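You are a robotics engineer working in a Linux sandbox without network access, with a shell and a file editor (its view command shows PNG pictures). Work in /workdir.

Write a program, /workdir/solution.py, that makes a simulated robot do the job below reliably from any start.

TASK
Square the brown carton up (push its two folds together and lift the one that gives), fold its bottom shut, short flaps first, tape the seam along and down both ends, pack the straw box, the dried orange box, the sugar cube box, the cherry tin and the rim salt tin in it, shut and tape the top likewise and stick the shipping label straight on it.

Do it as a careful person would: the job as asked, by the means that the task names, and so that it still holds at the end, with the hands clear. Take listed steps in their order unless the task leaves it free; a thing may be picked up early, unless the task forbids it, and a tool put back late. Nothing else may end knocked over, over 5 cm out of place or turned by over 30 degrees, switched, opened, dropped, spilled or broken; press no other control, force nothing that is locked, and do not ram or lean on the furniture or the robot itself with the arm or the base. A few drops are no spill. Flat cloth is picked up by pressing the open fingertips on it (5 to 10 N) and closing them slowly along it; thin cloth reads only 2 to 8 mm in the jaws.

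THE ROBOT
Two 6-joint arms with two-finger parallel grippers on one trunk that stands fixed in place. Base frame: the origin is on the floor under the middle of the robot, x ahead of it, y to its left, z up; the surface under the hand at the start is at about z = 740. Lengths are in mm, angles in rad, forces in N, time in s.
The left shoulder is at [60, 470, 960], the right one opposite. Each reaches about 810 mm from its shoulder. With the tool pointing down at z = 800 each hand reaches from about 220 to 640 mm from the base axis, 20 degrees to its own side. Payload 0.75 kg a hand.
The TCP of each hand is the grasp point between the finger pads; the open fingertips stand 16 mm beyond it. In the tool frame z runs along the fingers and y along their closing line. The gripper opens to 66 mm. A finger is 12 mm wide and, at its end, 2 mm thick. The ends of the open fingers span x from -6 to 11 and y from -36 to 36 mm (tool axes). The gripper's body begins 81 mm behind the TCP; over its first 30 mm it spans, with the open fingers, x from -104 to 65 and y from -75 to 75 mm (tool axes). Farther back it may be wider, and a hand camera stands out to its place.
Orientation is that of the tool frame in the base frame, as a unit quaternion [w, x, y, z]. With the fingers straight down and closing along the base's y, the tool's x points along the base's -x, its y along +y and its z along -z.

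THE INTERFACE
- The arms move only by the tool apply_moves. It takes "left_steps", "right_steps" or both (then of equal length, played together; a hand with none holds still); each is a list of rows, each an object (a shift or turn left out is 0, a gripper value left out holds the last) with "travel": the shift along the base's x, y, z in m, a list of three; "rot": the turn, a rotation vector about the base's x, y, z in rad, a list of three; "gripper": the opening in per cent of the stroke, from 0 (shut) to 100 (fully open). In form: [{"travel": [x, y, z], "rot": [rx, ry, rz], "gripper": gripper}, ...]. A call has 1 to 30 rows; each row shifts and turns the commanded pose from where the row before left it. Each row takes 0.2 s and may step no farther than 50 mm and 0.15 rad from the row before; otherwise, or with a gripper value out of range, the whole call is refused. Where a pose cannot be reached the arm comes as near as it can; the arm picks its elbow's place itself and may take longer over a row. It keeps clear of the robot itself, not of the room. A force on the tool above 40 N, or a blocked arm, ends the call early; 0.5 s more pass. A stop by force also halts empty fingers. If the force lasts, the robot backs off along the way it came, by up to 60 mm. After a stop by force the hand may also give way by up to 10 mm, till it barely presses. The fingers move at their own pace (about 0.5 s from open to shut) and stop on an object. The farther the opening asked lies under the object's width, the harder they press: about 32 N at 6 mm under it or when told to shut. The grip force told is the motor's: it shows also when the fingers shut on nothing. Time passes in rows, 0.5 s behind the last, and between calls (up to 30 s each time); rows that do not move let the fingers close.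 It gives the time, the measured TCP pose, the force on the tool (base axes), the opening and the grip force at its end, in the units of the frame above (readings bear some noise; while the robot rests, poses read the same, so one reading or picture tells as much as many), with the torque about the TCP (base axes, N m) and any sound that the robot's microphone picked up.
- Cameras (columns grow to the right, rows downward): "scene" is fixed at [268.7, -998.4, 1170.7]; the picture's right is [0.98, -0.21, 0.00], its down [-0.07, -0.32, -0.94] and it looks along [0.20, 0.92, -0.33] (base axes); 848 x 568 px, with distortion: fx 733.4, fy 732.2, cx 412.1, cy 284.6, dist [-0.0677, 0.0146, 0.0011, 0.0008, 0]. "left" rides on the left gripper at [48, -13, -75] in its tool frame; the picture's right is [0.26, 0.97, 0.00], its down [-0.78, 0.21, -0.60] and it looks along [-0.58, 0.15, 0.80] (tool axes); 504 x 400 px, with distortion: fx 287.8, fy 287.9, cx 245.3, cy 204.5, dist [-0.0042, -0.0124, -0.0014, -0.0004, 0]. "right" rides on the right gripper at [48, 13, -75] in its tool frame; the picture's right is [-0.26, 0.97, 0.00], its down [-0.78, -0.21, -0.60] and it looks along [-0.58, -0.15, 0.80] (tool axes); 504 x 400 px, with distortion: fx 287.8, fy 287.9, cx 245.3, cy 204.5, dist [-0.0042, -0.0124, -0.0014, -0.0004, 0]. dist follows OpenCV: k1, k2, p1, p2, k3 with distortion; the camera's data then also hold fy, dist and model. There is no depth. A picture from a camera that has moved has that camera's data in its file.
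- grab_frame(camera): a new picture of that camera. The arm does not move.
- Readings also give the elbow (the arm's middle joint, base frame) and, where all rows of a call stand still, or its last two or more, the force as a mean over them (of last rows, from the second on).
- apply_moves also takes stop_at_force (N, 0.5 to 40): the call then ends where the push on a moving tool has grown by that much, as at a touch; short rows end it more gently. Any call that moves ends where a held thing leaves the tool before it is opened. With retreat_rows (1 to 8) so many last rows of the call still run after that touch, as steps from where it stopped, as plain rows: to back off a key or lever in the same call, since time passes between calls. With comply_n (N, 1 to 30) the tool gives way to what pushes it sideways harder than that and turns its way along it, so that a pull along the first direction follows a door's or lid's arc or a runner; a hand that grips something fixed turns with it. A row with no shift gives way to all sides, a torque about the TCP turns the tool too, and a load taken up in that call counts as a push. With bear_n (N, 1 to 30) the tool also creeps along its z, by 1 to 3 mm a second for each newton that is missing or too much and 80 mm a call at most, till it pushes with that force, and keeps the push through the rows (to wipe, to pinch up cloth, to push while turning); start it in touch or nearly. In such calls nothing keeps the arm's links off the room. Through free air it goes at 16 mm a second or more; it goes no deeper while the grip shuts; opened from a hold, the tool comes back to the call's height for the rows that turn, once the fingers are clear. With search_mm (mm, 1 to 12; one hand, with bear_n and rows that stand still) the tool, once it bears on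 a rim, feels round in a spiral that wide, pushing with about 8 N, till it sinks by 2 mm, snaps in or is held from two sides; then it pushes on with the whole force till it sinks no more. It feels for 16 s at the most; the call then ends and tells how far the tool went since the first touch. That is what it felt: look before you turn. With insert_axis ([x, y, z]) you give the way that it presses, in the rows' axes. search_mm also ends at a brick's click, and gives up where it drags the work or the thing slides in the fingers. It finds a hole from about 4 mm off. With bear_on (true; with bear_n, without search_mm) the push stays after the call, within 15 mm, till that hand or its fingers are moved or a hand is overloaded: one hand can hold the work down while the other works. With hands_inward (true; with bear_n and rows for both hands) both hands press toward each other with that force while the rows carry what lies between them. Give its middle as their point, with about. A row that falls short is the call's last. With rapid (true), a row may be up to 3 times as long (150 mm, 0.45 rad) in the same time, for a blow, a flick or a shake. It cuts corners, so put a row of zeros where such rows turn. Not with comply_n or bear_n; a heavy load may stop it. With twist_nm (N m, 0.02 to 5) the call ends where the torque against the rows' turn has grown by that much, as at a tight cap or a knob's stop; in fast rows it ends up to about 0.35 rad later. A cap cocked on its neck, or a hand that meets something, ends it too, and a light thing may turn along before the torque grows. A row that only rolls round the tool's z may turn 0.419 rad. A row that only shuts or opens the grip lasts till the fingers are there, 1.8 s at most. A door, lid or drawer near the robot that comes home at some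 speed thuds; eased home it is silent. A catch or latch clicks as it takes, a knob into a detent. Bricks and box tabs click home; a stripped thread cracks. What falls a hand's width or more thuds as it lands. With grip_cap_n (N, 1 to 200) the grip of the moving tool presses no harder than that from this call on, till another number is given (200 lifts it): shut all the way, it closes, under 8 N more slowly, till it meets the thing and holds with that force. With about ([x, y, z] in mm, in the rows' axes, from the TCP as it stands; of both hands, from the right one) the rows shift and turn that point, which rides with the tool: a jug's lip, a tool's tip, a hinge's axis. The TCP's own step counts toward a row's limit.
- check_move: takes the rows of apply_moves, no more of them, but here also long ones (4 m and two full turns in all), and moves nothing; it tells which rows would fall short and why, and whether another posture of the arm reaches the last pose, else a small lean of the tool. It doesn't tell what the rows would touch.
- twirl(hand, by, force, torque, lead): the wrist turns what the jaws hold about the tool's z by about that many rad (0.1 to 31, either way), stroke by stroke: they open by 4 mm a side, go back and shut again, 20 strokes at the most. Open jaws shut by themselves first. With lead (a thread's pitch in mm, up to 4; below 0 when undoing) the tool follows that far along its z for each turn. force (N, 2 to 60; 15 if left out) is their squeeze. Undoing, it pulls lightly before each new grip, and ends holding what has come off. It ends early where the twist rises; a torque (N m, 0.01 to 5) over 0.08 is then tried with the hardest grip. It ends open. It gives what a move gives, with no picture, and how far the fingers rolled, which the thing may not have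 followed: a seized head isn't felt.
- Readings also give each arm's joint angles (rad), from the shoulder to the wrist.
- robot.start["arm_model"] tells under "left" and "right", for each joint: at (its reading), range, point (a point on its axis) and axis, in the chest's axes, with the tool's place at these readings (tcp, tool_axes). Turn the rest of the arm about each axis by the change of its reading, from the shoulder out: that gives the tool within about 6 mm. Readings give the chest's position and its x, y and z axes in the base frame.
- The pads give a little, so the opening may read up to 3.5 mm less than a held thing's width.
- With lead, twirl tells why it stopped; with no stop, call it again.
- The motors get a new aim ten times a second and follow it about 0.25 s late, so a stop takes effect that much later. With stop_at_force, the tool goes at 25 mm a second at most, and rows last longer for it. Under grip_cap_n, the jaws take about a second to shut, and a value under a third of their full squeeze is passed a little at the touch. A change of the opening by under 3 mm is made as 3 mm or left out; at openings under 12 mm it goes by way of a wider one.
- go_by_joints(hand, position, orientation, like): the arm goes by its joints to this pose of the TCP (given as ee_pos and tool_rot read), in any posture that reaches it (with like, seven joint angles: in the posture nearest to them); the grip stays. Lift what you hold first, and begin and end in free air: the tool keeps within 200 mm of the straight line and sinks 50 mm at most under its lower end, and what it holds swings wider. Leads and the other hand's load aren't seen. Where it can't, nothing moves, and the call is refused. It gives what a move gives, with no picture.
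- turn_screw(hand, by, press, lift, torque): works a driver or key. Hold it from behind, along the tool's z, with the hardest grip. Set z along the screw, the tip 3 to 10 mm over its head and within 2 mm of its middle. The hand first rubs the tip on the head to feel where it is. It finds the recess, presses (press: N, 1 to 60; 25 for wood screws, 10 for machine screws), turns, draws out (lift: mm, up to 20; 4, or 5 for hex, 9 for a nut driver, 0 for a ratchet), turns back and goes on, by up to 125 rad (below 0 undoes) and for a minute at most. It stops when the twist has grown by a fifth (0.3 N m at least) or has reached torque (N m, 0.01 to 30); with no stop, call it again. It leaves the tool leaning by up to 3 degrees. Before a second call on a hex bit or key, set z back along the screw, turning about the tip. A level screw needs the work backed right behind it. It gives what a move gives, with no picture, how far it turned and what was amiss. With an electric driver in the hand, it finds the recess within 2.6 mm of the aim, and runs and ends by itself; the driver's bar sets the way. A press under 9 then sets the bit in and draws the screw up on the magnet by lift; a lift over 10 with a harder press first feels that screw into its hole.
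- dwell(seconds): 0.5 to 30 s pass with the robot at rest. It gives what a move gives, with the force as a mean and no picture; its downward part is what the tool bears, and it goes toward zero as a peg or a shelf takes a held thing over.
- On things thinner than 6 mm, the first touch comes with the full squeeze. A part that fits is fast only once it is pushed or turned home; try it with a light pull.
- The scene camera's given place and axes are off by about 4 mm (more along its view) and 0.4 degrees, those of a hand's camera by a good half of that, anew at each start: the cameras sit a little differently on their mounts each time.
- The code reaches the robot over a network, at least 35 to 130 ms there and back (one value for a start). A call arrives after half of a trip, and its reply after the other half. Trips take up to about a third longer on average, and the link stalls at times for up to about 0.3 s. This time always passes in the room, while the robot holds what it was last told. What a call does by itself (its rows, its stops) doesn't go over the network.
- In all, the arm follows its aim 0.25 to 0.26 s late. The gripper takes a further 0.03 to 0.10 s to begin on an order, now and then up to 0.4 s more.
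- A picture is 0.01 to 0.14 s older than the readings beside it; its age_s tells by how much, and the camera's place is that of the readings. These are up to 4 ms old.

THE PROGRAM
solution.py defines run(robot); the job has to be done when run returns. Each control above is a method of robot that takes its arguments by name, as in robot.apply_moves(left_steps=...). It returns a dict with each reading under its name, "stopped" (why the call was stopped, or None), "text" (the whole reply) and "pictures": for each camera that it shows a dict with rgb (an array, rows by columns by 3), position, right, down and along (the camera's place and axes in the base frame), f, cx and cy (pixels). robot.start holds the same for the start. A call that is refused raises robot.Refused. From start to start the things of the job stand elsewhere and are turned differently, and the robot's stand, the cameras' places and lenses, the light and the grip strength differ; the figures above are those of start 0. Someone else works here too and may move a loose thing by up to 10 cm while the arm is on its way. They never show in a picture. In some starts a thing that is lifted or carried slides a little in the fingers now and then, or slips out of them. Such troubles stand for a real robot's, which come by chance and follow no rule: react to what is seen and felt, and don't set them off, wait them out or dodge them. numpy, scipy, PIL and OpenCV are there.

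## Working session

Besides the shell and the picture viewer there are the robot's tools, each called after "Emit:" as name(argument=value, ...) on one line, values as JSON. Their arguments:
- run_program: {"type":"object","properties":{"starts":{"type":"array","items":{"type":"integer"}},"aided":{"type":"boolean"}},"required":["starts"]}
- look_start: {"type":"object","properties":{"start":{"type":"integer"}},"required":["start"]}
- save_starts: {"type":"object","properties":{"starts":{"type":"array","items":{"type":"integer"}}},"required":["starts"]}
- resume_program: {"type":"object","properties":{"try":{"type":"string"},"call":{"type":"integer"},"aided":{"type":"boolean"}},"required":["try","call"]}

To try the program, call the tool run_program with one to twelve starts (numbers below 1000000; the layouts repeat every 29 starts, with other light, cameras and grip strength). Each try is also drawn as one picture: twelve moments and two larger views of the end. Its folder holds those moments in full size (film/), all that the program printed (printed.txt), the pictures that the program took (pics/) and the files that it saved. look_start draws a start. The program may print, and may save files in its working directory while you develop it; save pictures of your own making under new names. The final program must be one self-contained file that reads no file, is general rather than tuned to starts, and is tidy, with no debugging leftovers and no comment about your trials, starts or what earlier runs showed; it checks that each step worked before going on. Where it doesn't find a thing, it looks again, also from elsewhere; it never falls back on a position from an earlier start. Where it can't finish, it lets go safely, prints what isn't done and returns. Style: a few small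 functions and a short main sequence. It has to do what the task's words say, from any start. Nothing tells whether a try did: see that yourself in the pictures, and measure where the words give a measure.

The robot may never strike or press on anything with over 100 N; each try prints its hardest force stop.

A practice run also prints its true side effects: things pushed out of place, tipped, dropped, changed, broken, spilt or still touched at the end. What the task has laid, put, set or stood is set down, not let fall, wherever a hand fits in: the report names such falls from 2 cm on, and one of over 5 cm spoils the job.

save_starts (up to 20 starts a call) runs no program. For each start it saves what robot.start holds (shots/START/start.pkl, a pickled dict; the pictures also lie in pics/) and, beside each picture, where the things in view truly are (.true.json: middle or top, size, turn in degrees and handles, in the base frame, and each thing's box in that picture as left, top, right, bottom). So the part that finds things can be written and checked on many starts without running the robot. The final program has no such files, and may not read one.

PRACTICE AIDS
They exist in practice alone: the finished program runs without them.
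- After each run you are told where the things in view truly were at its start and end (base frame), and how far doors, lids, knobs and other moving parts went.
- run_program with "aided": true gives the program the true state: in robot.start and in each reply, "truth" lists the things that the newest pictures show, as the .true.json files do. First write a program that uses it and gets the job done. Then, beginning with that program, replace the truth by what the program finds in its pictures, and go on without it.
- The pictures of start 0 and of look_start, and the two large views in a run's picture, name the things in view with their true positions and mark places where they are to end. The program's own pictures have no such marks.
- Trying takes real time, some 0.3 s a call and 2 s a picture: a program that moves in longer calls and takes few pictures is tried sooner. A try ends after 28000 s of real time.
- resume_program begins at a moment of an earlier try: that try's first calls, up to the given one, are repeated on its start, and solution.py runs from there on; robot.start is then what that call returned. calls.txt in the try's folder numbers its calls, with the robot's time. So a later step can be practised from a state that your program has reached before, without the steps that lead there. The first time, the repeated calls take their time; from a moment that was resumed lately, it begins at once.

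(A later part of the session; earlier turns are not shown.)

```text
truly, parts that move: brown carton front bottom flap turns from 90 (shut) to 0 (open) degrees: 0 at the start, -0.5 to 90.3 on the way, 90 at the end; brown carton left bottom flap turns from 90 (shut) to 0 (open) degrees: 0 at the start, 0 to 127.7 on the way, 89.7 at the end; brown carton back bottom flap turns from 90 (shut) to 0 (open) degrees: 0 at the start, -0.2 to 90.3 on the way, 90 at the end; brown carton left wall turns from 90 (shut) to 0 (open) degrees: 2 at the start, 2 to 135 on the way, 87.9 at the end; brown carton right bottom flap turns from 90 (shut) to 0 (open) degrees: -0 at the start, -0 to 129.1 on the way, 89.7 at the end; brown carton left top flap turns from 90 (shut) to 0 (open) degrees: 0 at the start, -1.8 to 128.2 on the way, 89.8 at the end; brown carton back wall turns from 90 (shut) to 0 (open) degrees: 178 at the start, 45 to 178 on the way, 92.1 at the end; brown carton front top flap turns from 90 (shut) to 0 (open) degrees: 0 at the start, -0.8 to 90.3 on the way, 90.1 at the end
label off by 0.530060028325489 0.3843475207731478
The carton is packed, taped and labelled. ['taped2 at call 599']

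start 93: the program ran to its end; ended at 692 s after 351 calls; force stops 5, the hardest at 51 N; side effects: none; picture: runs/104_start93/film.png
truly, at the start (base frame, mm): brown carton middle [402.0, -54.0, 742.0], turned -77.0 degrees; straw box middle [377.0, 319.0, 753.0], turned -81.0 degrees; brown carton inside top [359.0, -65.0, 828.0], turned -77.0 degrees; dried orange box middle [309.0, 134.0, 757.0], turned -173.0 degrees; sugar cube box middle [448.0, 216.0, 755.0], turned 85.0 degrees; cherry tin middle [577.0, 90.0, 760.0], turned -151.0 degrees; rim salt tin middle [546.0, 237.0, 754.0], turned 73.0 degrees; shipping label middle [442.0, -594.0, 815.0], turned -56.0 degrees; brown carton left bottom flap middle [306.0, -41.0, 749.0], turned to 0.0 degrees (shut 90.0, open 0.0); brown carton front bottom flap middle [311.0, -76.0, 742.0], turned to 0.0 degrees (shut 90.0, open 0.0); brown carton left wall middle [394.0, -20.0, 749.0], turned to 2.0 degrees (shut 90.0, open 0.0); brown carton back bottom flap middle [350.0, -241.0, 752.0], turned to 0.0 degrees (shut 90.0, open 0.0); brown carton left top flap middle [481.0, 0.0, 749.0], turned to 0.0 degrees (shut 90.0, open 0.0); brown carton right bottom flap middle [361.0, -275.0, 745.0], turned to -0.0 degrees (shut 90.0, open 0.0); brown carton back wall middle [441.0, -220.0, 752.0], turned to 178.0 degrees (shut 90.0, open 0.0); brown carton front top flap middle [493.0, -33.0, 742.0], turned to 0.0 degrees (shut 90.0, open 0.0)
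truly, at the end (base frame, mm): brown carton middle [587.0, -322.0, 876.0], turned 19.0 degrees; straw box middle [377.0, 321.0, 753.0], turned -81.0 degrees; dried orange box middle [337.0, 217.0, 757.0], turned -171.0 degrees; sugar cube box middle [447.0, 218.0, 755.0], turned 86.0 degrees; cherry tin middle [577.0, 90.0, 760.0], turned -151.0 degrees; rim salt tin middle [546.0, 237.0, 754.0], turned 73.0 degrees; shipping label middle [442.0, -594.0, 815.0], turned -56.0 degrees; brown carton left wall middle [444.0, -279.0, 876.0], turned to 89.5 degrees (shut 90.0, open 0.0); brown carton left bottom flap middle [485.0, -266.0, 925.0], turned to 87.9 degrees (shut 90.0, open 0.0); brown carton front bottom flap middle [576.0, -289.0, 953.0], turned to 53.1 degrees (shut 90.0, open 0.0); brown carton left top flap middle [445.0, -279.0, 787.0], turned to 0.9 degrees (shut 90.0, open 0.0); brown carton back bottom flap middle [543.0, -190.0, 953.0], turned to 52.8 degrees (shut 90.0, open 0.0); label feeder middle [464.0, -580.0, 777.0], turned -56.0 degrees; brown carton back wall middle [531.0, -157.0, 876.0], turned to 90.5 degrees (shut 90.0, open 0.0); red tape gun middle [566.0, -414.0, 769.0], turned -11.0 degrees; brown carton right bottom flap middle [633.0, -214.0, 925.0], turned to 87.8 degrees (shut 90.0, open 0.0)
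truly, parts that move: brown carton left bottom flap turns from 90 (shut) to 0 (open) degrees: 0 at the start, 0 to 126.2 on the way, 87.9 at the end; brown carton front bottom flap turns from 90 (shut) to 0 (open) degrees: 0 at the start, -1.2 to 90.3 on the way, 53.1 at the end; brown carton left wall turns from 90 (shut) to 0 (open) degrees: 2 at the start, 2 to 135 on the way, 89.5 at the end; brown carton back bottom flap turns from 90 (shut) to 0 (open) degrees: 0 at the start, -1.1 to 90.3 on the way, 52.8 at the end; brown carton left top flap turns from 90 (shut) to 0 (open) degrees: 0 at the start, 0 to 1.2 on the way, 0.9 at the end; brown carton right bottom flap turns from 90 (shut) to 0 (open) degrees: -0 at the start, -0 to 132.1 on the way, 87.8 at the end; brown carton back wall turns from 90 (shut) to 0 (open) degrees: 178 at the start, 45 to 178 on the way, 90.5 at the end; brown carton front top flap turns from 90 (shut) to 0 (open) degrees: 0 at the start, -6.2 to 4.4 on the way, -1.2 at the end
Trying again, as the fingers missed the dried orange box.
Trying again, as a move was cut short (stopped in row 3 (right hand): the force on the tool passed its limit a
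Trying again, as a move was cut short (stopped in row 6 (right hand): the force on the tool passed its limit a
Trying again, as a move was cut short (stopped in row 6 (right hand): the force on the tool passed its limit a
Trying again, as a move was cut short (stopped in row 6 (right hand): the force on the tool passed its limit a
Trying again, as a move was cut short (stopped in row 6 (right hand): the force on the tool passed its limit a
Trying again, as the carton was not found where it should be.
Stopped, as the carton was not found where it should be. Not done: shutting and taping the bottom; turning the ['gun at call 252']

start 95: the program ran to its end; ended at 1139 s after 653 calls; force stops 0; side effects: none; picture: runs/104_start95/film.png
truly, at the start (base frame, mm): brown carton middle [425.0, 85.0, 742.0], turned -90.0 degrees; straw box middle [342.0, 440.0, 753.0], turned 95.0 degrees; brown carton inside top [380.0, 85.0, 828.0], turned -90.0 degrees; dried orange box middle [608.0, 329.0, 757.0], turned -16.0 degrees; sugar cube box middle [386.0, 292.0, 755.0], turned 154.0 degrees; cherry tin middle [297.0, 305.0, 760.0], turned -78.0 degrees; rim salt tin middle [442.0, 484.0, 754.0], turned -139.0 degrees; shipping label middle [515.0, -455.0, 815.0], turned -90.0 degrees; brown carton back bottom flap middle [331.0, -85.0, 752.0], turned to 0.0 degrees (shut 90.0, open 0.0); brown carton right bottom flap middle [335.0, -120.0, 745.0], turned to -0.0 degrees (shut 90.0, open 0.0); brown carton front bottom flap middle [331.0, 85.0, 742.0], turned to 0.0 degrees (shut 90.0, open 0.0); brown carton back wall middle [425.0, -85.0, 752.0], turned to 178.0 degrees (shut 90.0, open 0.0); brown carton left bottom flap middle [335.0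, 120.0, 749.0], turned to 0.0 degrees (shut 90.0, open 0.0); brown carton left wall middle [425.0, 120.0, 749.0], turned to 2.0 degrees (shut 90.0, open 0.0); brown carton left top flap middle [515.0, 120.0, 749.0], turned to 0.0 degrees (shut 90.0, open 0.0); brown carton back top flap middle [519.0, -85.0, 752.0], turned to 0.0 degrees (shut 90.0, open 0.0)
truly, at the end (base frame, mm): brown carton middle [366.0, -149.0, 792.0], turned 149.0 degrees; shipping label middle [372.0, -94.0, 845.0], turned 59.0 degrees; red tape gun middle [463.0, -313.0, 769.0], turned 6.0 degrees; grooved post middle [293.0, -715.0, 797.0], turned 0.0 degrees; label feeder middle [541.0, -455.0, 777.0], turned -90.0 degrees; brown carton front top flap middle [388.0, -112.0, 843.0], turned to 90.2 degrees (shut 90.0, open 0.0); pink star pane middle [380.0, -760.0, 799.0], turned -90.0 degrees
truly, parts that move: brown carton back bottom flap turns from 90 (shut) to 0 (open) degrees: 0 at the start, -0.2 to 90.3 on the way, 90 at the end; brown carton right bottom flap turns from 90 (shut) to 0 (open) degrees: -0 at the start, -0 to 130.2 on the way, 89.7 at the end; brown carton front bottom flap turns from 90 (shut) to 0 (open) degrees: 0 at the start, -0.7 to 90.3 on the way, 90 at the end; brown carton back wall turns from 90 (shut) to 0 (open) degrees: 178 at the start, 45 to 178 on the way, 92.2 at the end; brown carton left bottom flap turns from 90 (shut) to 0 (open) degrees: 0 at the start, 0 to 125.8 on the way, 89.7 at the end; brown carton left wall turns from 90 (shut) to 0 (open) degrees: 2 at the start, 2 to 135 on the way, 87.8 at the end; brown carton left top flap turns from 90 (shut) to 0 (open) degrees: 0 at the start, -0.6 to 129.1 on the way, 89.9 at the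 end; brown carton back top flap turns from 90 (shut) to 0 (open) degrees: 0 at the start, -0.8 to 90.3 on the way, 90 at the end
label off by 5.959098468652266 0.5540571316997559
The carton is packed, taped and labelled. ['taped2 at call 563']

start 97: the program ran to its end; ended at 1220 s after 694 calls; force stops 1, the hardest at 50 N; side effects: none; picture: runs/104_start97/film.png
truly, at the start (base frame, mm): brown carton middle [425.0, 85.0, 742.0], turned -90.0 degrees; straw box middle [324.0, 382.0, 753.0], turned 137.0 degrees; brown carton inside top [380.0, 85.0, 828.0], turned -90.0 degrees; dried orange box middle [403.0, 270.0, 757.0], turned -170.0 degrees; sugar cube box middle [440.0, 425.0, 755.0], turned -164.0 degrees; cherry tin middle [587.0, 371.0, 760.0], turned 177.0 degrees; rim salt tin middle [609.0, 100.0, 754.0], turned 29.0 degrees; shipping label middle [515.0, -455.0, 815.0], turned -90.0 degrees; brown carton back bottom flap middle [331.0, -85.0, 752.0], turned to 0.0 degrees (shut 90.0, open 0.0); brown carton front bottom flap middle [331.0, 85.0, 742.0], turned to 0.0 degrees (shut 90.0, open 0.0); brown carton left bottom flap middle [335.0, 120.0, 749.0], turned to 0.0 degrees (shut 90.0, open 0.0); brown carton left wall middle [425.0, 120.0, 749.0], turned to 2.0 degrees (shut 90.0, open 0.0); brown carton back wall middle [425.0, -85.0, 752.0], turned to 178.0 degrees (shut 90.0, open 0.0); brown carton left top flap middle [515.0, 120.0, 749.0], turned to 0.0 degrees (shut 90.0, open 0.0); brown carton back top flap middle [519.0, -85.0, 752.0], turned to 0.0 degrees (shut 90.0, open 0.0); brown carton front top flap middle [519.0, 85.0, 742.0], turned to 0.0 degrees (shut 90.0, open 0.0)
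truly, at the end (base frame, mm): brown carton middle [379.0, -159.0, 792.0], turned 147.0 degrees; shipping label middle [382.0, -108.0, 845.0], turned 56.0 degrees; red tape gun middle [465.0, -317.0, 769.0], turned 5.0 degrees; grooved post middle [293.0, -715.0, 797.0], turned 0.0 degrees; label feeder middle [541.0, -455.0, 777.0], turned -90.0 degrees; brown carton front top flap middle [403.0, -123.0, 843.0], turned to 90.0 degrees (shut 90.0, open 0.0); pink star pane middle [380.0, -760.0, 799.0], turned -90.0 degrees
truly, parts that move: brown carton back bottom flap turns from 90 (shut) to 0 (open) degrees: 0 at the start, -1.5 to 90.3 on the way, 90 at the end; brown carton front bottom flap turns from 90 (shut) to 0 (open) degrees: 0 at the start, -1.5 to 90.3 on the way, 90 at the end; brown carton left bottom flap turns from 90 (shut) to 0 (open) degrees: 0 at the start, 0 to 129.9 on the way, 89.7 at the end; brown carton left wall turns from 90 (shut) to 0 (open) degrees: 2 at the start, 2 to 135 on the way, 87.7 at the end; brown carton back wall turns from 90 (shut) to 0 (open) degrees: 178 at the start, 45 to 178 on the way, 92.3 at the end; brown carton left top flap turns from 90 (shut) to 0 (open) degrees: 0 at the start, -2 to 129.6 on the way, 89.7 at the end; brown carton back top flap turns from 90 (shut) to 0 (open) degrees: 0 at the start, 0 to 90.3 on the way, 89.9 at the end; brown carton front top flap turns from 90 (shut) to 0 (open) degrees: 0 at the start, -0.8 to 90.3 on the way, 90 at the end
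Trying again, as a move was cut short (stopped in row 3 (left hand): the force on the tool passed its limit at
label off by 2.7502352976733055 1.0718651616190733
The carton is packed, taped and labelled. ['taped2 at call 601']

start 99: the program ran to its end; ended at 702 s after 352 calls; force stops 3, the hardest at 49 N; side effects: none; picture: runs/104_start99/film.png
truly, at the start (base frame, mm): brown carton middle [483.0, -50.0, 742.0], turned -105.0 degrees; straw box middle [305.0, 193.0, 753.0], turned -84.0 degrees; brown carton inside top [440.0, -39.0, 828.0], turned -105.0 degrees; dried orange box middle [647.0, 265.0, 757.0], turned 161.0 degrees; sugar cube box middle [479.0, 191.0, 755.0], turned 87.0 degrees; cherry tin middle [422.0, 322.0, 760.0], turned 55.0 degrees; rim salt tin middle [537.0, 365.0, 754.0], turned -148.0 degrees; shipping label middle [386.0, -570.0, 815.0], turned -115.0 degrees; brown carton back bottom flap middle [349.0, -190.0, 752.0], turned to 0.0 degrees (shut 90.0, open 0.0); brown carton right bottom flap middle [344.0, -225.0, 745.0], turned to -0.0 degrees (shut 90.0, open 0.0); brown carton front bottom flap middle [392.0, -26.0, 742.0], turned to 0.0 degrees (shut 90.0, open 0.0); brown carton back wall middle [440.0, -214.0, 752.0], turned to 178.0 degrees (shut 90.0, open 0.0); brown carton left bottom flap middle [405.0, 7.0, 749.0], turned to 0.0 degrees (shut 90.0, open 0.0); brown carton left wall middle [492.0, -16.0, 749.0], turned to 2.0 degrees (shut 90.0, open 0.0); brown carton back top flap middle [531.0, -238.0, 752.0], turned to 0.0 degrees (shut 90.0, open 0.0); brown carton front top flap middle [574.0, -74.0, 742.0], turned to 0.0 degrees (shut 90.0, open 0.0)
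truly, at the end (base frame, mm): brown carton middle [574.0, -302.0, 876.0], turned 14.0 degrees; straw box middle [365.0, 262.0, 753.0], turned 120.0 degrees; dried orange box middle [647.0, 265.0, 757.0], turned 161.0 degrees; sugar cube box middle [479.0, 191.0, 755.0], turned 87.0 degrees; cherry tin middle [422.0, 322.0, 760.0], turned 55.0 degrees; rim salt tin middle [537.0, 365.0, 754.0], turned -148.0 degrees; shipping label middle [386.0, -570.0, 815.0], turned -115.0 degrees; brown carton left bottom flap middle [476.0, -237.0, 925.0], turned to 87.5 degrees (shut 90.0, open 0.0); brown carton left wall middle [435.0, -247.0, 876.0], turned to 89.9 degrees (shut 90.0, open 0.0); brown carton front bottom flap middle [566.0, -269.0, 953.0], turned to 52.5 degrees (shut 90.0, open 0.0); label feeder middle [409.0, -581.0, 777.0], turned -115.0 degrees; brown carton left top flap middle [435.0, -247.0, 787.0], turned to 0.0 degrees (shut 90.0, open 0.0); brown carton back bottom flap middle [540.0, -167.0, 953.0], turned to 52.5 degrees (shut 90.0, open 0.0); red tape gun middle [550.0, -410.0, 769.0], turned -15.0 degrees; brown carton front top flap middle [574.0, -303.0, 783.0], turned to -1.2 degrees (shut 90.0, open 0.0); brown carton back wall middle [532.0, -134.0, 876.0], turned to 90.1 degrees (shut 90.0, open 0.0)
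truly, parts that move: brown carton back bottom flap turns from 90 (shut) to 0 (open) degrees: 0 at the start, 0 to 90.3 on the way, 52.5 at the end; brown carton right bottom flap turns from 90 (shut) to 0 (open) degrees: -0 at the start, -0 to 127.4 on the way, 87.5 at the end; brown carton front bottom flap turns from 90 (shut) to 0 (open) degrees: 0 at the start, -0.5 to 90.3 on the way, 52.5 at the end; brown carton back wall turns from 90 (shut) to 0 (open) degrees: 178 at the start, 45 to 178 on the way, 90.1 at the end; brown carton left bottom flap turns from 90 (shut) to 0 (open) degrees: 0 at the start, 0 to 123.4 on the way, 87.5 at the end; brown carton left wall turns from 90 (shut) to 0 (open) degrees: 2 at the start, 2 to 135 on the way, 89.9 at the end; brown carton back top flap turns from 90 (shut) to 0 (open) degrees: 0 at the start, -0.8 to 2.4 on the way, 1.5 at the end; brown carton front top flap turns from 90 (shut) to 0 (open) degrees: 0 at the start, -7.9 to 3.7 on the way, -1.2 at the end
Trying again, as a move was cut short (stopped in row 9 (right hand): the held thing left the tool; the comman
Trying again, as a move was cut short (stopped in row 7 (right hand): the force on the tool passed its limit a
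Trying again, as a move was cut short (stopped in row 7 (right hand): the force on the tool passed its limit a
Trying again, as a move was cut short (stopped in row 7 (right hand): the force on the tool passed its limit a
Trying again, as too little tape stuck to the seam.
Trying again, as the carton was not found where it should be.
Stopped, as the carton was not found where it should be. Not done: shutting and taping the bottom; turning the ['gun at call 255']

start 100: the program ran to its end; ended at 1430 s after 826 calls; force stops 0; side effects: none; picture: runs/104_start100/film.png
truly, at the start (base frame, mm): brown carton middle [420.0, 72.0, 742.0], turned -74.0 degrees; straw box middle [326.0, 300.0, 753.0], turned -69.0 degrees; brown carton inside top [377.0, 60.0, 828.0], turned -74.0 degrees; dried orange box middle [610.0, 389.0, 757.0], turned 115.0 degrees; sugar cube box middle [585.0, 193.0, 755.0], turned -86.0 degrees; cherry tin middle [448.0, 294.0, 760.0], turned -69.0 degrees; rim salt tin middle [447.0, 402.0, 754.0], turned 39.0 degrees; shipping label middle [470.0, -509.0, 815.0], turned -97.0 degrees; brown carton back bottom flap middle [375.0, -116.0, 752.0], turned to 0.0 degrees (shut 90.0, open 0.0); brown carton front bottom flap middle [330.0, 47.0, 742.0], turned to 0.0 degrees (shut 90.0, open 0.0); brown carton left bottom flap middle [324.0, 82.0, 749.0], turned to 0.0 degrees (shut 90.0, open 0.0); brown carton right bottom flap middle [388.0, -149.0, 745.0], turned to -0.0 degrees (shut 90.0, open 0.0); brown carton back wall middle [466.0, -91.0, 752.0], turned to 178.0 degrees (shut 90.0, open 0.0); brown carton left wall middle [411.0, 106.0, 749.0], turned to 2.0 degrees (shut 90.0, open 0.0); brown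 carton right wall middle [475.0, -125.0, 745.0], turned to 2.0 degrees (shut 90.0, open 0.0); brown carton left top flap middle [497.0, 130.0, 749.0], turned to 0.0 degrees (shut 90.0, open 0.0)
truly, at the end (base frame, mm): brown carton middle [369.0, -168.0, 792.0], turned 150.0 degrees; dried orange box middle [448.0, -158.0, 764.0], turned 150.0 degrees; shipping label middle [470.0, -509.0, 815.0], turned -97.0 degrees; label feeder middle [496.0, -512.0, 777.0], turned -97.0 degrees; brown carton front top flap middle [386.0, -138.0, 869.0], turned to 53.2 degrees (shut 90.0, open 0.0); grooved post middle [343.0, -765.0, 797.0], turned 0.0 degrees; brown carton left top flap middle [477.0, -133.0, 840.0], turned to 88.9 degrees (shut 90.0, open 0.0); red tape gun middle [543.0, -322.0, 769.0], turned -7.0 degrees
truly, parts that move: brown carton back bottom flap turns from 90 (shut) to 0 (open) degrees: 0 at the start, -0.1 to 90.3 on the way, 90 at the end; brown carton front bottom flap turns from 90 (shut) to 0 (open) degrees: 0 at the start, -0.6 to 90.3 on the way, 90 at the end; brown carton left bottom flap turns from 90 (shut) to 0 (open) degrees: 0 at the start, 0 to 127.8 on the way, 89.7 at the end; brown carton right bottom flap turns from 90 (shut) to 0 (open) degrees: -0 at the start, -0 to 132.3 on the way, 89.7 at the end; brown carton back wall turns from 90 (shut) to 0 (open) degrees: 178 at the start, 45 to 178 on the way, 92.2 at the end; brown carton left wall turns from 90 (shut) to 0 (open) degrees: 2 at the start, 2 to 135 on the way, 87.8 at the end; brown carton right wall turns from 90 (shut) to 0 (open) degrees: 2 at the start, 2 to 135 on the way, 87.8 at the end; brown carton left top flap turns from 90 (shut) to 0 (open) degrees: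 0 at the start, -1.5 to 129.3 on the way, 88.9 at the end
Trying again, as a move was cut short (stopped in row 7 (left hand): the held thing left the tool; the command
Trying again, as a move was cut short (stopped in row 12 (right hand): the held thing left the tool; the comma
Trying again, as too little tape stuck to the seam.
Trying again, as too little tape stuck to the seam.
Stopped, as too little tape stuck to the seam. Not done: shutting and taping the top; sticking the label on. ['gun222 at call 785']

start 101: the program ran to its end; ended at 1158 s after 685 calls; force stops 0; side effects: none; picture: runs/104_start101/film.png
truly, at the start (base frame, mm): brown carton middle [475.0, 35.0, 742.0], turned -90.0 degrees; straw box middle [330.0, 314.0, 753.0], turned 73.0 degrees; brown carton inside top [430.0, 35.0, 828.0], turned -90.0 degrees; dried orange box middle [449.0, 207.0, 757.0], turned -167.0 degrees; sugar cube box middle [652.0, 278.0, 755.0], turned 129.0 degrees; cherry tin middle [457.0, 295.0, 760.0], turned -115.0 degrees; rim salt tin middle [619.0, 406.0, 754.0], turned -14.0 degrees; shipping label middle [565.0, -505.0, 815.0], turned -90.0 degrees; brown carton back bottom flap middle [381.0, -135.0, 752.0], turned to 0.0 degrees (shut 90.0, open 0.0); brown carton right bottom flap middle [385.0, -170.0, 745.0], turned to -0.0 degrees (shut 90.0, open 0.0); brown carton front bottom flap middle [381.0, 35.0, 742.0], turned to 0.0 degrees (shut 90.0, open 0.0); brown carton back wall middle [475.0, -135.0, 752.0], turned to 178.0 degrees (shut 90.0, open 0.0); brown carton left bottom flap middle [385.0, 70.0, 749.0], turned to 0.0 degrees (shut 90.0, open 0.0); brown carton right wall middle [475.0, -170.0, 745.0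], turned to 2.0 degrees (shut 90.0, open 0.0); brown carton left wall middle [475.0, 70.0, 749.0], turned to 2.0 degrees (shut 90.0, open 0.0); brown carton back top flap middle [569.0, -135.0, 752.0], turned to 0.0 degrees (shut 90.0, open 0.0)
truly, at the end (base frame, mm): brown carton middle [370.0, -150.0, 792.0], turned 148.0 degrees; shipping label middle [376.0, -96.0, 845.0], turned 58.0 degrees; red tape gun middle [521.0, -372.0, 769.0], turned -5.0 degrees; brown carton front top flap middle [393.0, -113.0, 843.0], turned to 90.2 degrees (shut 90.0, open 0.0); grooved post middle [343.0, -765.0, 797.0], turned 0.0 degrees; label feeder middle [591.0, -505.0, 777.0], turned -90.0 degrees
truly, parts that move: brown carton back bottom flap turns from 90 (shut) to 0 (open) degrees: 0 at the start, 0 to 90.3 on the way, 90 at the end; brown carton right bottom flap turns from 90 (shut) to 0 (open) degrees: -0 at the start, -0 to 131.8 on the way, 89.7 at the end; brown carton front bottom flap turns from 90 (shut) to 0 (open) degrees: 0 at the start, -0.3 to 90.3 on the way, 90 at the end; brown carton back wall turns from 90 (shut) to 0 (open) degrees: 178 at the start, 45 to 178 on the way, 92.2 at the end; brown carton left bottom flap turns from 90 (shut) to 0 (open) degrees: 0 at the start, 0 to 124 on the way, 89.7 at the end; brown carton right wall turns from 90 (shut) to 0 (open) degrees: 2 at the start, 2 to 135 on the way, 87.8 at the end; brown carton left wall turns from 90 (shut) to 0 (open) degrees: 2 at the start, 2 to 135 on the way, 87.8 at the end; brown carton back top flap turns from 90 (shut) to 0 (open) degrees: 0 at the start, -0.4 to 90.3 on the way, 90 at the end
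label off by 3.6046655617073635 0.6045250987762054
The carton is packed, taped and labelled. ['taped2 at call 589']

start 102: the program ran to its end; ended at 1334 s after 796 calls; force stops 0; side effects: none; picture: runs/104_start102/film.png
truly, at the start (base frame, mm): brown carton middle [475.0, 35.0, 742.0], turned -90.0 degrees; straw box middle [349.0, 298.0, 753.0], turned 59.0 degrees; brown carton inside top [430.0, 35.0, 828.0], turned -90.0 degrees; dried orange box middle [481.0, 279.0, 757.0], turned -100.0 degrees; sugar cube box middle [612.0, 260.0, 755.0], turned -36.0 degrees; cherry tin middle [444.0, 461.0, 760.0], turned -102.0 degrees; rim salt tin middle [615.0, 423.0, 754.0], turned 101.0 degrees; shipping label middle [565.0, -505.0, 815.0], turned -90.0 degrees; brown carton front bottom flap middle [381.0, 35.0, 742.0], turned to 0.0 degrees (shut 90.0, open 0.0); brown carton back bottom flap middle [381.0, -135.0, 752.0], turned to 0.0 degrees (shut 90.0, open 0.0); brown carton left bottom flap middle [385.0, 70.0, 749.0], turned to 0.0 degrees (shut 90.0, open 0.0); brown carton right bottom flap middle [385.0, -170.0, 745.0], turned to -0.0 degrees (shut 90.0, open 0.0); brown carton back wall middle [475.0, -135.0, 752.0], turned to 178.0 degrees (shut 90.0, open 0.0); brown carton left wall middle [475.0, 70.0, 749.0], turned to 2.0 degrees (shut 90.0, open 0.0); brown carton right wall middle [475.0, -170.0, 745.0], turned to 2.0 degrees (shut 90.0, open 0.0); brown carton front top flap middle [569.0, 35.0, 742.0], turned to 0.0 degrees (shut 90.0, open 0.0)
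truly, at the end (base frame, mm): brown carton middle [370.0, -150.0, 792.0], turned 148.0 degrees; shipping label middle [370.0, -98.0, 845.0], turned 57.0 degrees; red tape gun middle [517.0, -370.0, 769.0], turned -3.0 degrees; brown carton front top flap middle [393.0, -113.0, 843.0], turned to 90.2 degrees (shut 90.0, open 0.0); grooved post middle [343.0, -765.0, 797.0], turned 0.0 degrees; label feeder middle [591.0, -505.0, 777.0], turned -90.0 degrees
truly, parts that move: brown carton front bottom flap turns from 90 (shut) to 0 (open) degrees: 0 at the start, -0.5 to 90.3 on the way, 90 at the end; brown carton back bottom flap turns from 90 (shut) to 0 (open) degrees: 0 at the start, 0 to 90.3 on the way, 90 at the end; brown carton left bottom flap turns from 90 (shut) to 0 (open) degrees: 0 at the start, 0 to 125.1 on the way, 89.7 at the end; brown carton right bottom flap turns from 90 (shut) to 0 (open) degrees: -0 at the start, -0 to 128.7 on the way, 89.7 at the end; brown carton back wall turns from 90 (shut) to 0 (open) degrees: 178 at the start, 45 to 178 on the way, 92.2 at the end; brown carton left wall turns from 90 (shut) to 0 (open) degrees: 2 at the start, 2 to 135 on the way, 87.8 at the end; brown carton right wall turns from 90 (shut) to 0 (open) degrees: 2 at the start, 2 to 135 on the way, 87.8 at the end; brown carton front top flap turns from 90 (shut) to 0 (open) degrees: 0 at the start, -1.1 to 90.3 on the way, 90.2 at the end
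Trying again, as the tape did not stick to the carton's end.
label off by 1.0739516378122242 0.8270553002928371
The carton is packed, taped and labelled. ['taped2 at call 702']

start 105: the program ran to its end; ended at 1201 s after 699 calls; force stops 0; side effects: none; picture: runs/104_start105/film.png
truly, at the start (base frame, mm): brown carton middle [475.0, 35.0, 742.0], turned -90.0 degrees; straw box middle [315.0, 312.0, 753.0], turned -88.0 degrees; brown carton inside top [430.0, 35.0, 828.0], turned -90.0 degrees; dried orange box middle [634.0, 414.0, 757.0], turned 46.0 degrees; sugar cube box middle [645.0, 194.0, 755.0], turned 172.0 degrees; cherry tin middle [525.0, 387.0, 760.0], turned 39.0 degrees; rim salt tin middle [553.0, 275.0, 754.0], turned -145.0 degrees; shipping label middle [565.0, -505.0, 815.0], turned -90.0 degrees; brown carton back bottom flap middle [381.0, -135.0, 752.0], turned to 0.0 degrees (shut 90.0, open 0.0); brown carton back wall middle [475.0, -135.0, 752.0], turned to 178.0 degrees (shut 90.0, open 0.0); brown carton front bottom flap middle [381.0, 35.0, 742.0], turned to 0.0 degrees (shut 90.0, open 0.0); brown carton left bottom flap middle [385.0, 70.0, 749.0], turned to 0.0 degrees (shut 90.0, open 0.0); brown carton left wall middle [475.0, 70.0, 749.0], turned to 2.0 degrees (shut 90.0, open 0.0); brown carton back top flap middle [569.0, -135.0, 752.0], turned to 0.0 degrees (shut 90.0, open 0.0); brown carton front top flap middle [569.0, 35.0, 742.0], turned to 0.0 degrees (shut 90.0, open 0.0); brown carton left top flap middle [565.0, 70.0, 749.0], turned to 0.0 degrees (shut 90.0, open 0.0)
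truly, at the end (base frame, mm): brown carton middle [368.0, -144.0, 792.0], turned 148.0 degrees; shipping label middle [370.0, -92.0, 845.0], turned 57.0 degrees; brown carton front top flap middle [391.0, -108.0, 843.0], turned to 90.2 degrees (shut 90.0, open 0.0); red tape gun middle [534.0, -372.0, 769.0], turned -3.0 degrees; label feeder middle [591.0, -505.0, 777.0], turned -90.0 degrees; grooved post middle [343.0, -765.0, 797.0], turned 0.0 degrees
truly, parts that move: brown carton back bottom flap turns from 90 (shut) to 0 (open) degrees: 0 at the start, 0 to 90.3 on the way, 90 at the end; brown carton back wall turns from 90 (shut) to 0 (open) degrees: 178 at the start, 45 to 178 on the way, 90.7 at the end; brown carton front bottom flap turns from 90 (shut) to 0 (open) degrees: 0 at the start, -0.6 to 90.3 on the way, 90 at the end; brown carton left bottom flap turns from 90 (shut) to 0 (open) degrees: 0 at the start, 0 to 128.3 on the way, 89.7 at the end; brown carton left wall turns from 90 (shut) to 0 (open) degrees: 2 at the start, 2 to 135 on the way, 89.3 at the end; brown carton back top flap turns from 90 (shut) to 0 (open) degrees: 0 at the start, 0 to 90.3 on the way, 90 at the end; brown carton front top flap turns from 90 (shut) to 0 (open) degrees: 0 at the start, -1.5 to 90.3 on the way, 90.2 at the end; brown carton left top flap turns from 90 (shut) to 0 (open) degrees: 0 at the start, -2 to 128.8 on the way, 89.9 at the end
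Trying again, as the fingers missed the sugar cube box.
label off by 1.6407394410953793 0.882692917856615
The carton is packed, taped and labelled. ['taped2 at call 611']
```

```bash
cd /workdir; for s in 93 99; do echo "-- $s"; sed -n '/mark long/,$p' runs/104_start$s/log.txt | sed -E 's/front \[[^]]*\] -?[0-9.]+ [0-9]+ in/in/' | cut -c1-210 | head -62; done
```

```text
-- 93
== mark long at call 234
#238 located [402.2 -66.6 877. ] 56.8 sq 91.7 [90 90 90 90] m 0.64 | #238  =
#240 tape g seen true [538.0, -410.0, 769.0] -3.0 tilt 0 STALE est [ 541.4 -409.2   -2.3] score 0.85 m 1.00
#246 gripped gun [538.0, -410.0, 769.0] -2.0 0 740.0 grip at [-46.8 -15.   -3.1] beta 12.2 w 22.6 F 13.0 e [ 0. -1. -1.] [-0.16  0.52 -2.78] 
#248 tight gun [573.0, -418.0, 837.0] -6.0 29 737.0 grip at [-54.2 -15.3  -9. ] beta 40.8 w 21.9 F 21.6 e [-1. -2. -2.] [-0.12  0.83 -2.84] 
#249 lifted gun [561.0, -417.0, 935.0] -6.0 62 786.0 grip at [-54.8 -14.3 -11.8] beta 47.9 w 21.9 F 21.8 e [ 0. -2. -2.] [-0.02  1.82 -2.91] 
#251 hanging gun [412.0, -437.0, 1024.0] 67.0 97 867.0 grip at [-53.5 -21.7 -15.2] beta 47.8 w 21.9 F 22.3 e [ 3. -1. -1.] [ 0.83  1.26 -1.49] 
in hand (array([-51.2 , -15.85, -10.3 ,   0.08,  48.28]), np.float64(0.3961352657004831))
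== mark gun at call 252
#255 to [-152   55   11] beta 48 roller -157 52 across 3 psi 11 F 6 -9 e [-3.  1.  6.] #255  in [395.0, -67.0, 921.0] -33.0 kB=90 fB=90 lB=90 lT=1 lw=87.7 rB=90
#256 to [-148   55   11] beta 47 roller -153 58 across 6 psi 11 F -5 -0 e [-2.  0. -1.] #256  =
#257 to [-148   55   11] beta 47 roller -153 58 across 6 psi 11 F -6 -2 e [-2.  0. -1.] #257  =
#261 to [-136   55   11] beta 47 roller -139 59 across 5 psi 13 F -8 -5 e [ 5. -2. -1.] #261  =
#262 to [-136    9   15] beta 47 roller -140 13 across 1 psi 17 F -5 -10 e [ 5. -4. -2.] #262  =
#263 to [-148    9   15] beta 48 roller -154 6 across 4 psi 15 F 5 -10 e [-2.  0.  6.] #263  =
#264 to [-148   55   11] beta 47 roller -154 52 across 5 psi 12 F 0 -1 e [-1.  0.  6.] #264  =
#268 to [-136   55   11] beta 48 roller -137 67 across 5 psi 13 F -12 -2 e [ 6. -2. -8.] #268  =
  #269 >> ['heard: rip']
#269 to [-136    9   15] beta 47 roller -139 19 across 4 psi 17 F -6 -10 e [ 7. -3. -7.] #269  =
#270 to [-102  -15   24] beta 47 roller -107 -11 across 6 psi 24 F -3 2 e [-1. -1.  1.] #270  =
again (array([-55.56, -16.6 ,  -8.87,  -1.05,  53.71]), np.float64(0.4778761061946903))
#272 to [-102  -15   24] beta 47 roller -103 -20 across 25 psi 23 F 1 -11 e [-1.  1.  5.] #272  =
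#273 to [-102  -12   24] beta 47 roller -100 -12 across 28 psi 23 F -0 6 e [-0.  1. -1.] #273  =
#274 to [-60 -12  26] beta 47 roller -62 -12 across 30 psi 26 F -1 7 e [-3.  0. -3.] #274  =
  #280 >> ['heard: snap']
#280 to [118 -12  53] beta 46 roller 122 -12 across 36 psi 53 F -9 -3 e [ 1.  1. -3.] #280  in [395.0, -67.0, 921.0] -33.0 kB=90 kT=1 fB=90 lB=90 lw=87.7 rB=90
#281 to [148 -12  55] beta 46 roller 155 -13 across 35 psi 53 F -14 -9 e [-0.  2.  5.] #281  in [395.0, -66.0, 921.0] -33.0 kB=90 kT=2 fB=53 lB=90 lw=87.7 rB=90
#286 back gun [564.0, -416.0, 945.0] -6.0 60 797.0 grip at [-59.5 -14.8 -11.9] beta 48.0 w 21.9 F 21.7 e [ 0. -1. 11.] [-0.03  1.83 -2.9 ] 
#287 nose down gun [580.0, -414.0, 846.0] -7.0 34 736.0 grip at [-58.6 -14.7 -11.2] beta 46.7 w 21.9 F 21.4 e [ 3.  2. 11.] [-0.13  0.83 -2.82] 
  #289 >> ['stopped in row 6 (right hand): the force on the tool passed its limit at 50 N (the readings are from after the stop); the commanded pose is now the measured one']
Trying again, as a move was cut short (stopped in row 6 (right hand): the force on the tool passed its limit at 50 N (the readings are from after the stop); the commanded pose is now the measured one).
#294 back gun [563.0, -417.0, 944.0] -7.0 60 795.0 grip at [-58.9 -14.7 -11.9] beta 47.7 w 21.9 F 13.1 e [-1. -1. 10.] [-0.03  1.82 -2.9 ] 
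#295 nose down gun [582.0, -414.0, 845.0] -6.0 34 736.0 grip at [-58.8 -15.4 -10.4] beta 47.3 w 22.1 F 13.6 e [ 6.  2. 12.] [-0.13  0.83 -2.83] 
  #297 >> ['stopped in row 6 (right hand): the force on the tool passed its limit at 45 N (the readings are from after the stop); the commanded pose is now the measured one']
Trying again, as a move was cut short (stopped in row 6 (right hand): the force on the tool passed its limit at 45 N (the readings are from after the stop); the commanded pose is now the measured one).
#302 back gun [564.0, -415.0, 949.0] -6.0 60 801.0 grip at [-59.2 -14.7 -11.7] beta 47.7 w 21.9 F 12.7 e [ 0. -1. 15.] [-0.03  1.83 -2.9 ] 
#303 nose down gun [582.0, -413.0, 846.0] -6.0 34 735.0 grip at [-59.1 -15.5 -10.2] beta 47.3 w 22.1 F 13.4 e [ 5.  2. 13.] [-0.13  0.83 -2.82] 
  #305 >> ['stopped in row 6 (right hand): the force on the tool passed its limit at 51 N (the readings are from after the stop); the commanded pose is now the measured one']
Trying again, as a move was cut short (stopped in row 6 (right hand): the force on the tool passed its limit at 51 N (the readings are from after the stop); the commanded pose is now the measured one).
#310 back gun [563.0, -415.0, 947.0] -6.0 60 799.0 grip at [-60.3 -14.9 -11.8] beta 47.7 w 21.9 F 13.4 e [-1. -0. 14.] [-0.03  1.83 -2.9 ] 
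#311 nose down gun [581.0, -417.0, 845.0] -6.0 33 735.0 grip at [-59.3 -15.1  -9.7] beta 46.8 w 22.1 F 13.0 e [ 5. -1. 12.] [-0.13  0.83 -2.83] 
  #313 >> ['stopped in row 6 (right hand): the force on the tool passed its limit at 50 N (the readings are from after the stop); the commanded pose is now the measured one']
Trying again, as a move was cut short (stopped in row 6 (right hand): the force on the tool passed its limit at 50 N (the readings are from after the stop); the commanded pose is now the measured one).
Trying again, as the carton was not found where it should be.
Stopped, as the carton was not found where it should be. Not done: shutting and taping the bottom; turning the carton upright; packing the five things; shutting and taping the top; sticking the label on.
DONE
-- 99
== mark long at call 225
#229 located [412.5 -70.9 877. ] 57.3 sq 91.5 [90 90 90 90] m 0.75 | #229  =
#231 tape g seen true [542.0, -404.0, 769.0] -7.0 tilt 0 STALE est [ 544.1 -404.    -7.1] score 0.89 m 1.00
#236 gripped gun [543.0, -403.0, 769.0] -8.0 0 740.0 grip at [-49.4 -17.3  -4.2] beta 12.0 w 23.5 F 12.0 e [-1. -0. -2.] [-0.2   0.53 -2.64] 
  #237 >> ['stopped in row 9 (right hand): the held thing left the tool; the commanded pose is now the measured one']
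Trying again, as a move was cut short (stopped in row 9 (right hand): the held thing left the tool; the commanded pose is now the measured one).
#243 tape g seen true [548.0, -418.0, 769.0] -12.0 tilt 0 STALE est [ 549.1 -417.4  -11.7] score 0.89 m 1.00
#249 gripped gun [548.0, -417.0, 769.0] -13.0 0 740.0 grip at [-48.7 -17.3  -3. ] beta 11.8 w 22.5 F 11.2 e [ 0. -1. -1.] [-0.18  0.55 -2.66] 
#251 tight gun [577.0, -428.0, 836.0] -16.0 29 736.0 grip at [-53.1 -16.9  -7.1] beta 41.2 w 21.8 F 29.2 e [-1. -0. -2.] [-0.13  0.83 -2.76] 
#252 lifted gun [565.0, -424.0, 937.0] -16.0 61 788.0 grip at [-53.  -17.2  -9.2] beta 47.7 w 21.8 F 28.8 e [ 0. -1. -1.] [ 0.06  1.8  -2.88] 
#254 hanging gun [414.0, -429.0, 1026.0] 60.0 100 869.0 grip at [-52.3 -21.8  -7.7] beta 49.4 w 21.8 F 28.8 e [-0. -0. -1.] [ 0.87  1.24 -1.6 ] 
in hand (array([-52.38, -16.1 ,  -5.59,  -0.16,  50.47]), np.float64(0.40669856459330145))
== mark gun at call 255
#258 to [-152   55   11] beta 49 roller -154 50 across 5 psi 11 F 5 -10 e [0. 0. 4.] #258  in [408.0, -69.0, 921.0] -33.0 kB=89 fB=90 lB=90 lw=88.1 rB=90
#259 to [-148   55   11] beta 50 roller -145 53 across 5 psi 10 F -6 0 e [ 3. -1. -0.] #259  =
#260 to [-148   55   11] beta 50 roller -145 53 across 5 psi 10 F -5 -0 e [ 3. -1. -1.] #260  =
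#262 to [-136   55   11] beta 50 roller -140 54 across 1 psi 12 F -9 -3 e [ 4. -1. -1.] #262  in [408.0, -69.0, 921.0] -33.0 kB=89 fB=90 lB=90 lw=88.1 rB=90
  #263 >> ['heard: rip']
#263 to [-136    9   15] beta 50 roller -139 9 across 3 psi 16 F -5 -11 e [ 4. -1. -2.] #263  =
#264 to [-102  -15   24] beta 50 roller -102 -15 across 1 psi 23 F -3 2 e [ 2. -1. -2.] #264  =
again (array([-54.77, -17.27,  -4.44,  -0.53,  56.12]), np.float64(0.4343891402714932))
#266 to [-102  -15   24] beta 50 roller -99 -21 across 21 psi 23 F 2 -12 e [2. 0. 3.] #266  =
#267 to [-102  -12   24] beta 50 roller -97 -12 across 23 psi 23 F -1 6 e [ 2. -1. -4.] #267  =
#268 to [-60 -12  26] beta 50 roller -59 -11 across 26 psi 25 F -1 6 e [ 0. -1. -5.] #268  =
  #276 >> ['heard: snap']
#276 to [118 -12  53] beta 50 roller 129 -5 across 27 psi 51 F -8 -5 e [ 7.  1. -7.] #276  in [408.0, -69.0, 921.0] -33.0 kB=90 fB=86 lB=90 lw=88.1 rB=90
#277 to [148 -12  55] beta 50 roller 153 -17 across 26 psi 53 F -13 -9 e [3. 1. 4.] #277  in [409.0, -68.0, 921.0] -33.0 kB=90 kT=1 fB=53 lB=90 lw=88.1 rB=90
#282 back gun [562.0, -412.0, 948.0] -15.0 57 804.0 grip at [-54.1 -17.8  -8.9] beta 44.0 w 21.6 F 28.5 e [-2.  1.  9.] [ 0.05  1.79 -2.86] 
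#283 nose down gun [578.0, -413.0, 847.0] -15.0 34 736.0 grip at [-54.6 -18.3  -8.8] beta 47.6 w 21.6 F 28.6 e [ 4.  3. 13.] [-0.13  0.82 -2.73] 
  #285 >> ['stopped in row 7 (right hand): the force on the tool passed its limit at 49 N (the readings are from after the stop); the commanded pose is now the measured one']
Trying again, as a move was cut short (stopped in row 7 (right hand): the force on the tool passed its limit at 49 N (the readings are from after the stop); the commanded pose is now the measured one).
#290 back gun [555.0, -410.0, 940.0] -14.0 66 788.0 grip at [-58.4 -17.2  -5.2] beta 53.3 w 21.8 F 11.7 e [-1.  1. 11.] [ 0.06  1.8  -2.87] 
#291 nose down gun [580.0, -416.0, 839.0] -16.0 31 736.0 grip at [-59.2 -18.   -2.9] beta 43.8 w 22.1 F 12.1 e [4. 1. 9.] [-0.13  0.83 -2.74] 
  #293 >> ['stopped in row 7 (right hand): the force on the tool passed its limit at 45 N (the readings are from after the stop); the commanded pose is now the measured one']
Trying again, as a move was cut short (stopped in row 7 (right hand): the force on the tool passed its limit at 45 N (the readings are from after the stop); the commanded pose is now the measured one).
#298 back gun [555.0, -410.0, 939.0] -14.0 66 787.0 grip at [-58.4 -17.2  -4.8] beta 53.3 w 21.8 F 12.0 e [-0.  1. 11.] [ 0.06  1.8  -2.87] 
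#299 nose down gun [579.0, -416.0, 838.0] -16.0 30 735.0 grip at [-58.8 -17.8  -1.8] beta 43.1 w 22.1 F 12.7 e [3. 2. 9.] [-0.13  0.83 -2.74] 
  #301 >> ['stopped in row 7 (right hand): the force on the tool passed its limit at 46 N (the readings are from after the stop); the commanded pose is now the measured one']
Trying again, as a move was cut short (stopped in row 7 (right hand): the force on the tool passed its limit at 46 N (the readings are from after the stop); the commanded pose is now the measured one).
#306 back gun [554.0, -410.0, 936.0] -15.0 67 783.0 grip at [-58.6 -17.2  -4.8] beta 53.7 w 21.8 F 12.1 e [-1.  1.  8.] [ 0.06  1.79 -2.87] 
#307 nose down gun [577.0, -416.0, 836.0] -16.0 29 735.0 grip at [-59.2 -18.2  -0.9] beta 42.6 w 22.1 F 12.7 e [1. 1. 7.] [-0.13  0.83 -2.74] 
#309 lying gun [550.0, -410.0, 769.0] -15.0 0 740.0 grip at [-54.5 -17.6   4.2] beta 12.8 w 21.8 F 12.4 e [ 1. -0.  4.] [-0.2   0.54 -2.63] 
#311 let go gun [550.0, -410.0, 769.0] -15.0 0 740.0 grip at [-54.6 -15.8 142.3] beta 12.5 w 46.0 F 0.0 e [ 1.  1. -1.] [-0.13  0.93 -2.72] 
#314 tape g seen true [550.0, -410.0, 769.0] -15.0 tilt 0  est [ 551.8 -408.6  -14.9] score 0.90 m 1.00
Trying again, as too little tape stuck to the seam.
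Trying again, as the carton was not found where it should be.
Stopped, as the carton was not found where it should be. Not done: shutting and taping the bottom; turning the carton upright; packing the five things; shutting and taping the top; sticking the label on.
DONE
```

```bash
cd /workdir && for s in 87 89 90 91 93 95 97 99 100 101 102 105; do echo "-- $s"; grep -E "hanging gun|^in hand|^again|to \[-102 +-15|to \[118|^rips" runs/104_start$s/log.txt | sed -E 's/.*hanging gun.*grip at (\[[^]]*\]) beta ([0-9.]+).*/T \1 \2/; s/\(array\(//; s/np.float64\(([0-9.]{4})[0-9]*\)/\1/; s/.*to (\[[^]]*\]) beta ([0-9]+).*across (-?[0-9]+).*/b\2 x\3/' | tr '\n' ' ' | sed 's/ T /\nT /g' | tr -s ' '; echo; done
```

```text
-- 87
T [-56.3 -13.8 -3. ] 40.5 in hand [-55.04, -16.6 , -3.24, 0.13, 39.97]), 0.47) b41 x-6 again [-56.5 , -17.37, -3.81, -0.04, 40.37]), 0.53) b41 x-4 b41 x0 rips [1, 6, 3] True
T [-50.9 -13.6 -1.9] 42.2 in hand [-48.99, -16.37, -2.42, 0.29, 42.03]), 0.43) b43 x-7 again [-49.63, -17.24, -2.3 , -0.05, 43.51]), 0.49) b43 x-1 b43 x2 rips [2, 7, 4] True 
-- 89
T [-55.1 -22.9 -1.7] 41.2 in hand [-51.73, -17.11, -6.39, 0.28, 41.21]), 0.39) b43 x-11 again [-51.59, -16.76, -6.61, -0.21, 42.82]), 0.52) b43 x-5 b43 x0 rips [1, 6, 3] True
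T [-55.5 -22.9 -2.1] 41.8 in hand [-51.75, -16.59, -7.19, 0.52, 41.02]), 0.43) b43 x-12 again [-52.45, -17.01, -7.25, 0. , 42.88]), 0.47) b43 x-5 b43 x1 rips [2, 6, 4] True 
-- 90
T [-52.5 -17.8 -8.4] 43.9 in hand [-51.03, -17.11, -7.49, 0.7 , 43.46]), 0.42) b44 x-6 again [-51.77, -16.96, -8.74, 0.17, 45.73]), 0.44) b44 x1 b44 x2 rips [1, 7, 2] True
T [-51.4 -17.8 -9.1] 43.5 in hand [-49.85, -17.3 , -9.23, 0.8 , 42.44]), 0.45) b45 x-12 again [-51.84, -17.41, -8.92, 0.22, 45.63]), 0.43) b45 x2 b44 x3 rips [2, 6, 4] True 
-- 91
T [-52.7 -21.7 -10.5] 45.8 in hand [-51.54, -15.62, -6.23, 0.52, 45.16]), 0.39) b47 x-4 again [-51.91, -15.85, -7.15, -0.01, 46.92]), 0.47) b47 x1 b47 x5 rips [1, 6, 2] True
T [-53.1 -21.3 -11.1] 45.9 in hand [-51.48, -15.19, -7.62, 0.71, 45.03]), 0.45) b49 x-10 again [-51.24, -15.28, -7.96, -0.07, 50.11]), 0.44) b48 x8 b48 x15 rips [2, 6, 3] True 
-- 93
T [-53.5 -21.7 -15.2] 47.8 in hand [-51.2 , -15.85, -10.3 , 0.08, 48.28]), 0.39) b47 x6 again [-55.56, -16.6 , -8.87, -1.05, 53.71]), 0.47) b47 x25 b46 x36 
-- 95
T [-53.9 -19.5 -6.4] 42.5 in hand [-52.25, -15.75, -7.52, 0.73, 41.81]), 0.39) b43 x-7 again [-53.18, -16.55, -6.64, 0.06, 43.72]), 0.48) b43 x2 b43 x6 rips [1, 6, 3] True
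T [-51.1 -20.1 -2.3] 41.8 in hand [-49.23, -15.67, -4.74, 0.62, 41.23]), 0.39) b43 x-6 again [-49.79, -16.22, -3.72, -0.21, 43.27]), 0.46) b43 x2 b43 x5 rips [2, 6, 4] True 
-- 97
T [-50.6 -26.8 -11.2] 42.7 in hand [-49.35, -17.45, -7.42, 0.51, 42.09]), 0.43) b42 x-1 again [-50.06, -16.34, -8.25, 0.15, 43.35]), 0.44) b42 x0 b41 x-1 rips [1, 6, 3] True
T [-52.7 -26.4 -11.4] 43.3 in hand [-50.8 , -16.84, -8.73, 0.63, 42.1 ]), 0.42) b43 x-5 again [-53.6 , -16.46, -7.91, 0.27, 44.33]), 0.46) b43 x3 b43 x1 rips [2, 6, 4] True 
-- 99
T [-52.3 -21.8 -7.7] 49.4 in hand [-52.38, -16.1 , -5.59, -0.16, 50.47]), 0.40) b50 x1 again [-54.77, -17.27, -4.44, -0.53, 56.12]), 0.43) b50 x21 b50 x27 
-- 100
T [-55.4 -18.7 -11.6] 49.0 in hand [-53.74, -15.57, -8.1 , 0.67, 49.5 ]), 0.37) b49 x6 again [-55.2 , -16.15, -7.71, -0.22, 50.1 ]), 0.46) b49 x8 b48 x8 rips [1, 6, 3] True
T [-62.5 -18.5 -13.7] 48.3 in hand [-61.41, -15.42, -10.03, 0.07, 48.94]), 0.38) b48 x7 again [-64.11, -15.98, -9.06, -0.31, 51.19]), 0.45) b48 x16 b46 x21
T [-56. -18.5 -15.9] 46.5 in hand [-53.52, -15.54, -12.8 , 0.36, 46.88]), np.float64(0.4)) b46 x4 again [-56.06, -17.18, -10.9 , -0.65, 51.03]), np.float64(0.5)) b47 x18 b44 x27
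T [-55.2 -18.8 -15.4] 46.3 in hand [-53.04, -15.81, -12.37, 0.39, 46.88]), 0.41) b46 x2 again [-62.53, -15.72, -10.96, -1.14, 51.29]), 0.47) b46 x20 b45 x23 
-- 101
T [-54.9 -14.4 -10.1] 43.0 in hand [-52.93, -17.65, -6.35, 0.15, 42.41]), 0.38) b44 x-3 again [-53.25, -17.13, -6.71, -0.08, 43.98]), 0.49) b44 x3 b44 x4 rips [1, 6, 3] True
T [-57.2 -14. -11.1] 48.9 in hand [-53.72, -16.8 , -7.36, 0.22, 48.87]), 0.38) b50 x-0 again [-55.12, -17.62, -7.55, -0.25, 49.92]), 0.44) b50 x4 b50 x5 rips [2, 6, 4] True 
-- 102
T [-54.3 -18.7 -2.9] 50.6 in hand [-53.46, -15.36, -2.84, 0.35, 51.67]), 0.40) b52 x-3 again [-57.14, -15.14, -3.14, -0.36, 53.94]), 0.47) b52 x6 b51 x11 rips [1, 6, 3] True
T [-52.4 -18.2 -4.2] 45.3 in hand [-51.69, -15.4 , -5.46, 0.75, 44.9 ]), 0.39)
T [-53.3 -18.1 -4.7] 48.8 in hand [-52.45, -15.44, -5.34, 0.55, 49.05]), 0.38) b50 x-4 again [-55.71, -15.45, -5.83, -0.17, 52.52]), 0.46) b50 x8 b50 x14 rips [2, 4, 5] True 
-- 105
T [-52.1 -21.2 2.5] 43.5 in hand [-52.17, -15.34, -2.49, 0.44, 43.5 ]), 0.37) b47 x-19 again [-62.95, -15.3 , -1.89, -1.3 , 46.06]), 0.45) b46 x-7 b46 x-5 rips [1, 6, 2] True
T [-56.4 -20.5 10.1] 47.7 in hand [-57.03, -15.11, 5.33, 0.1 , 47.44]), 0.42) b49 x-11 again [-64.78, -16.75, 6.66, 0.07, 49.39]), 0.44) b49 x-1 b50 x-2 rips [2, 6, 2] True 
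```

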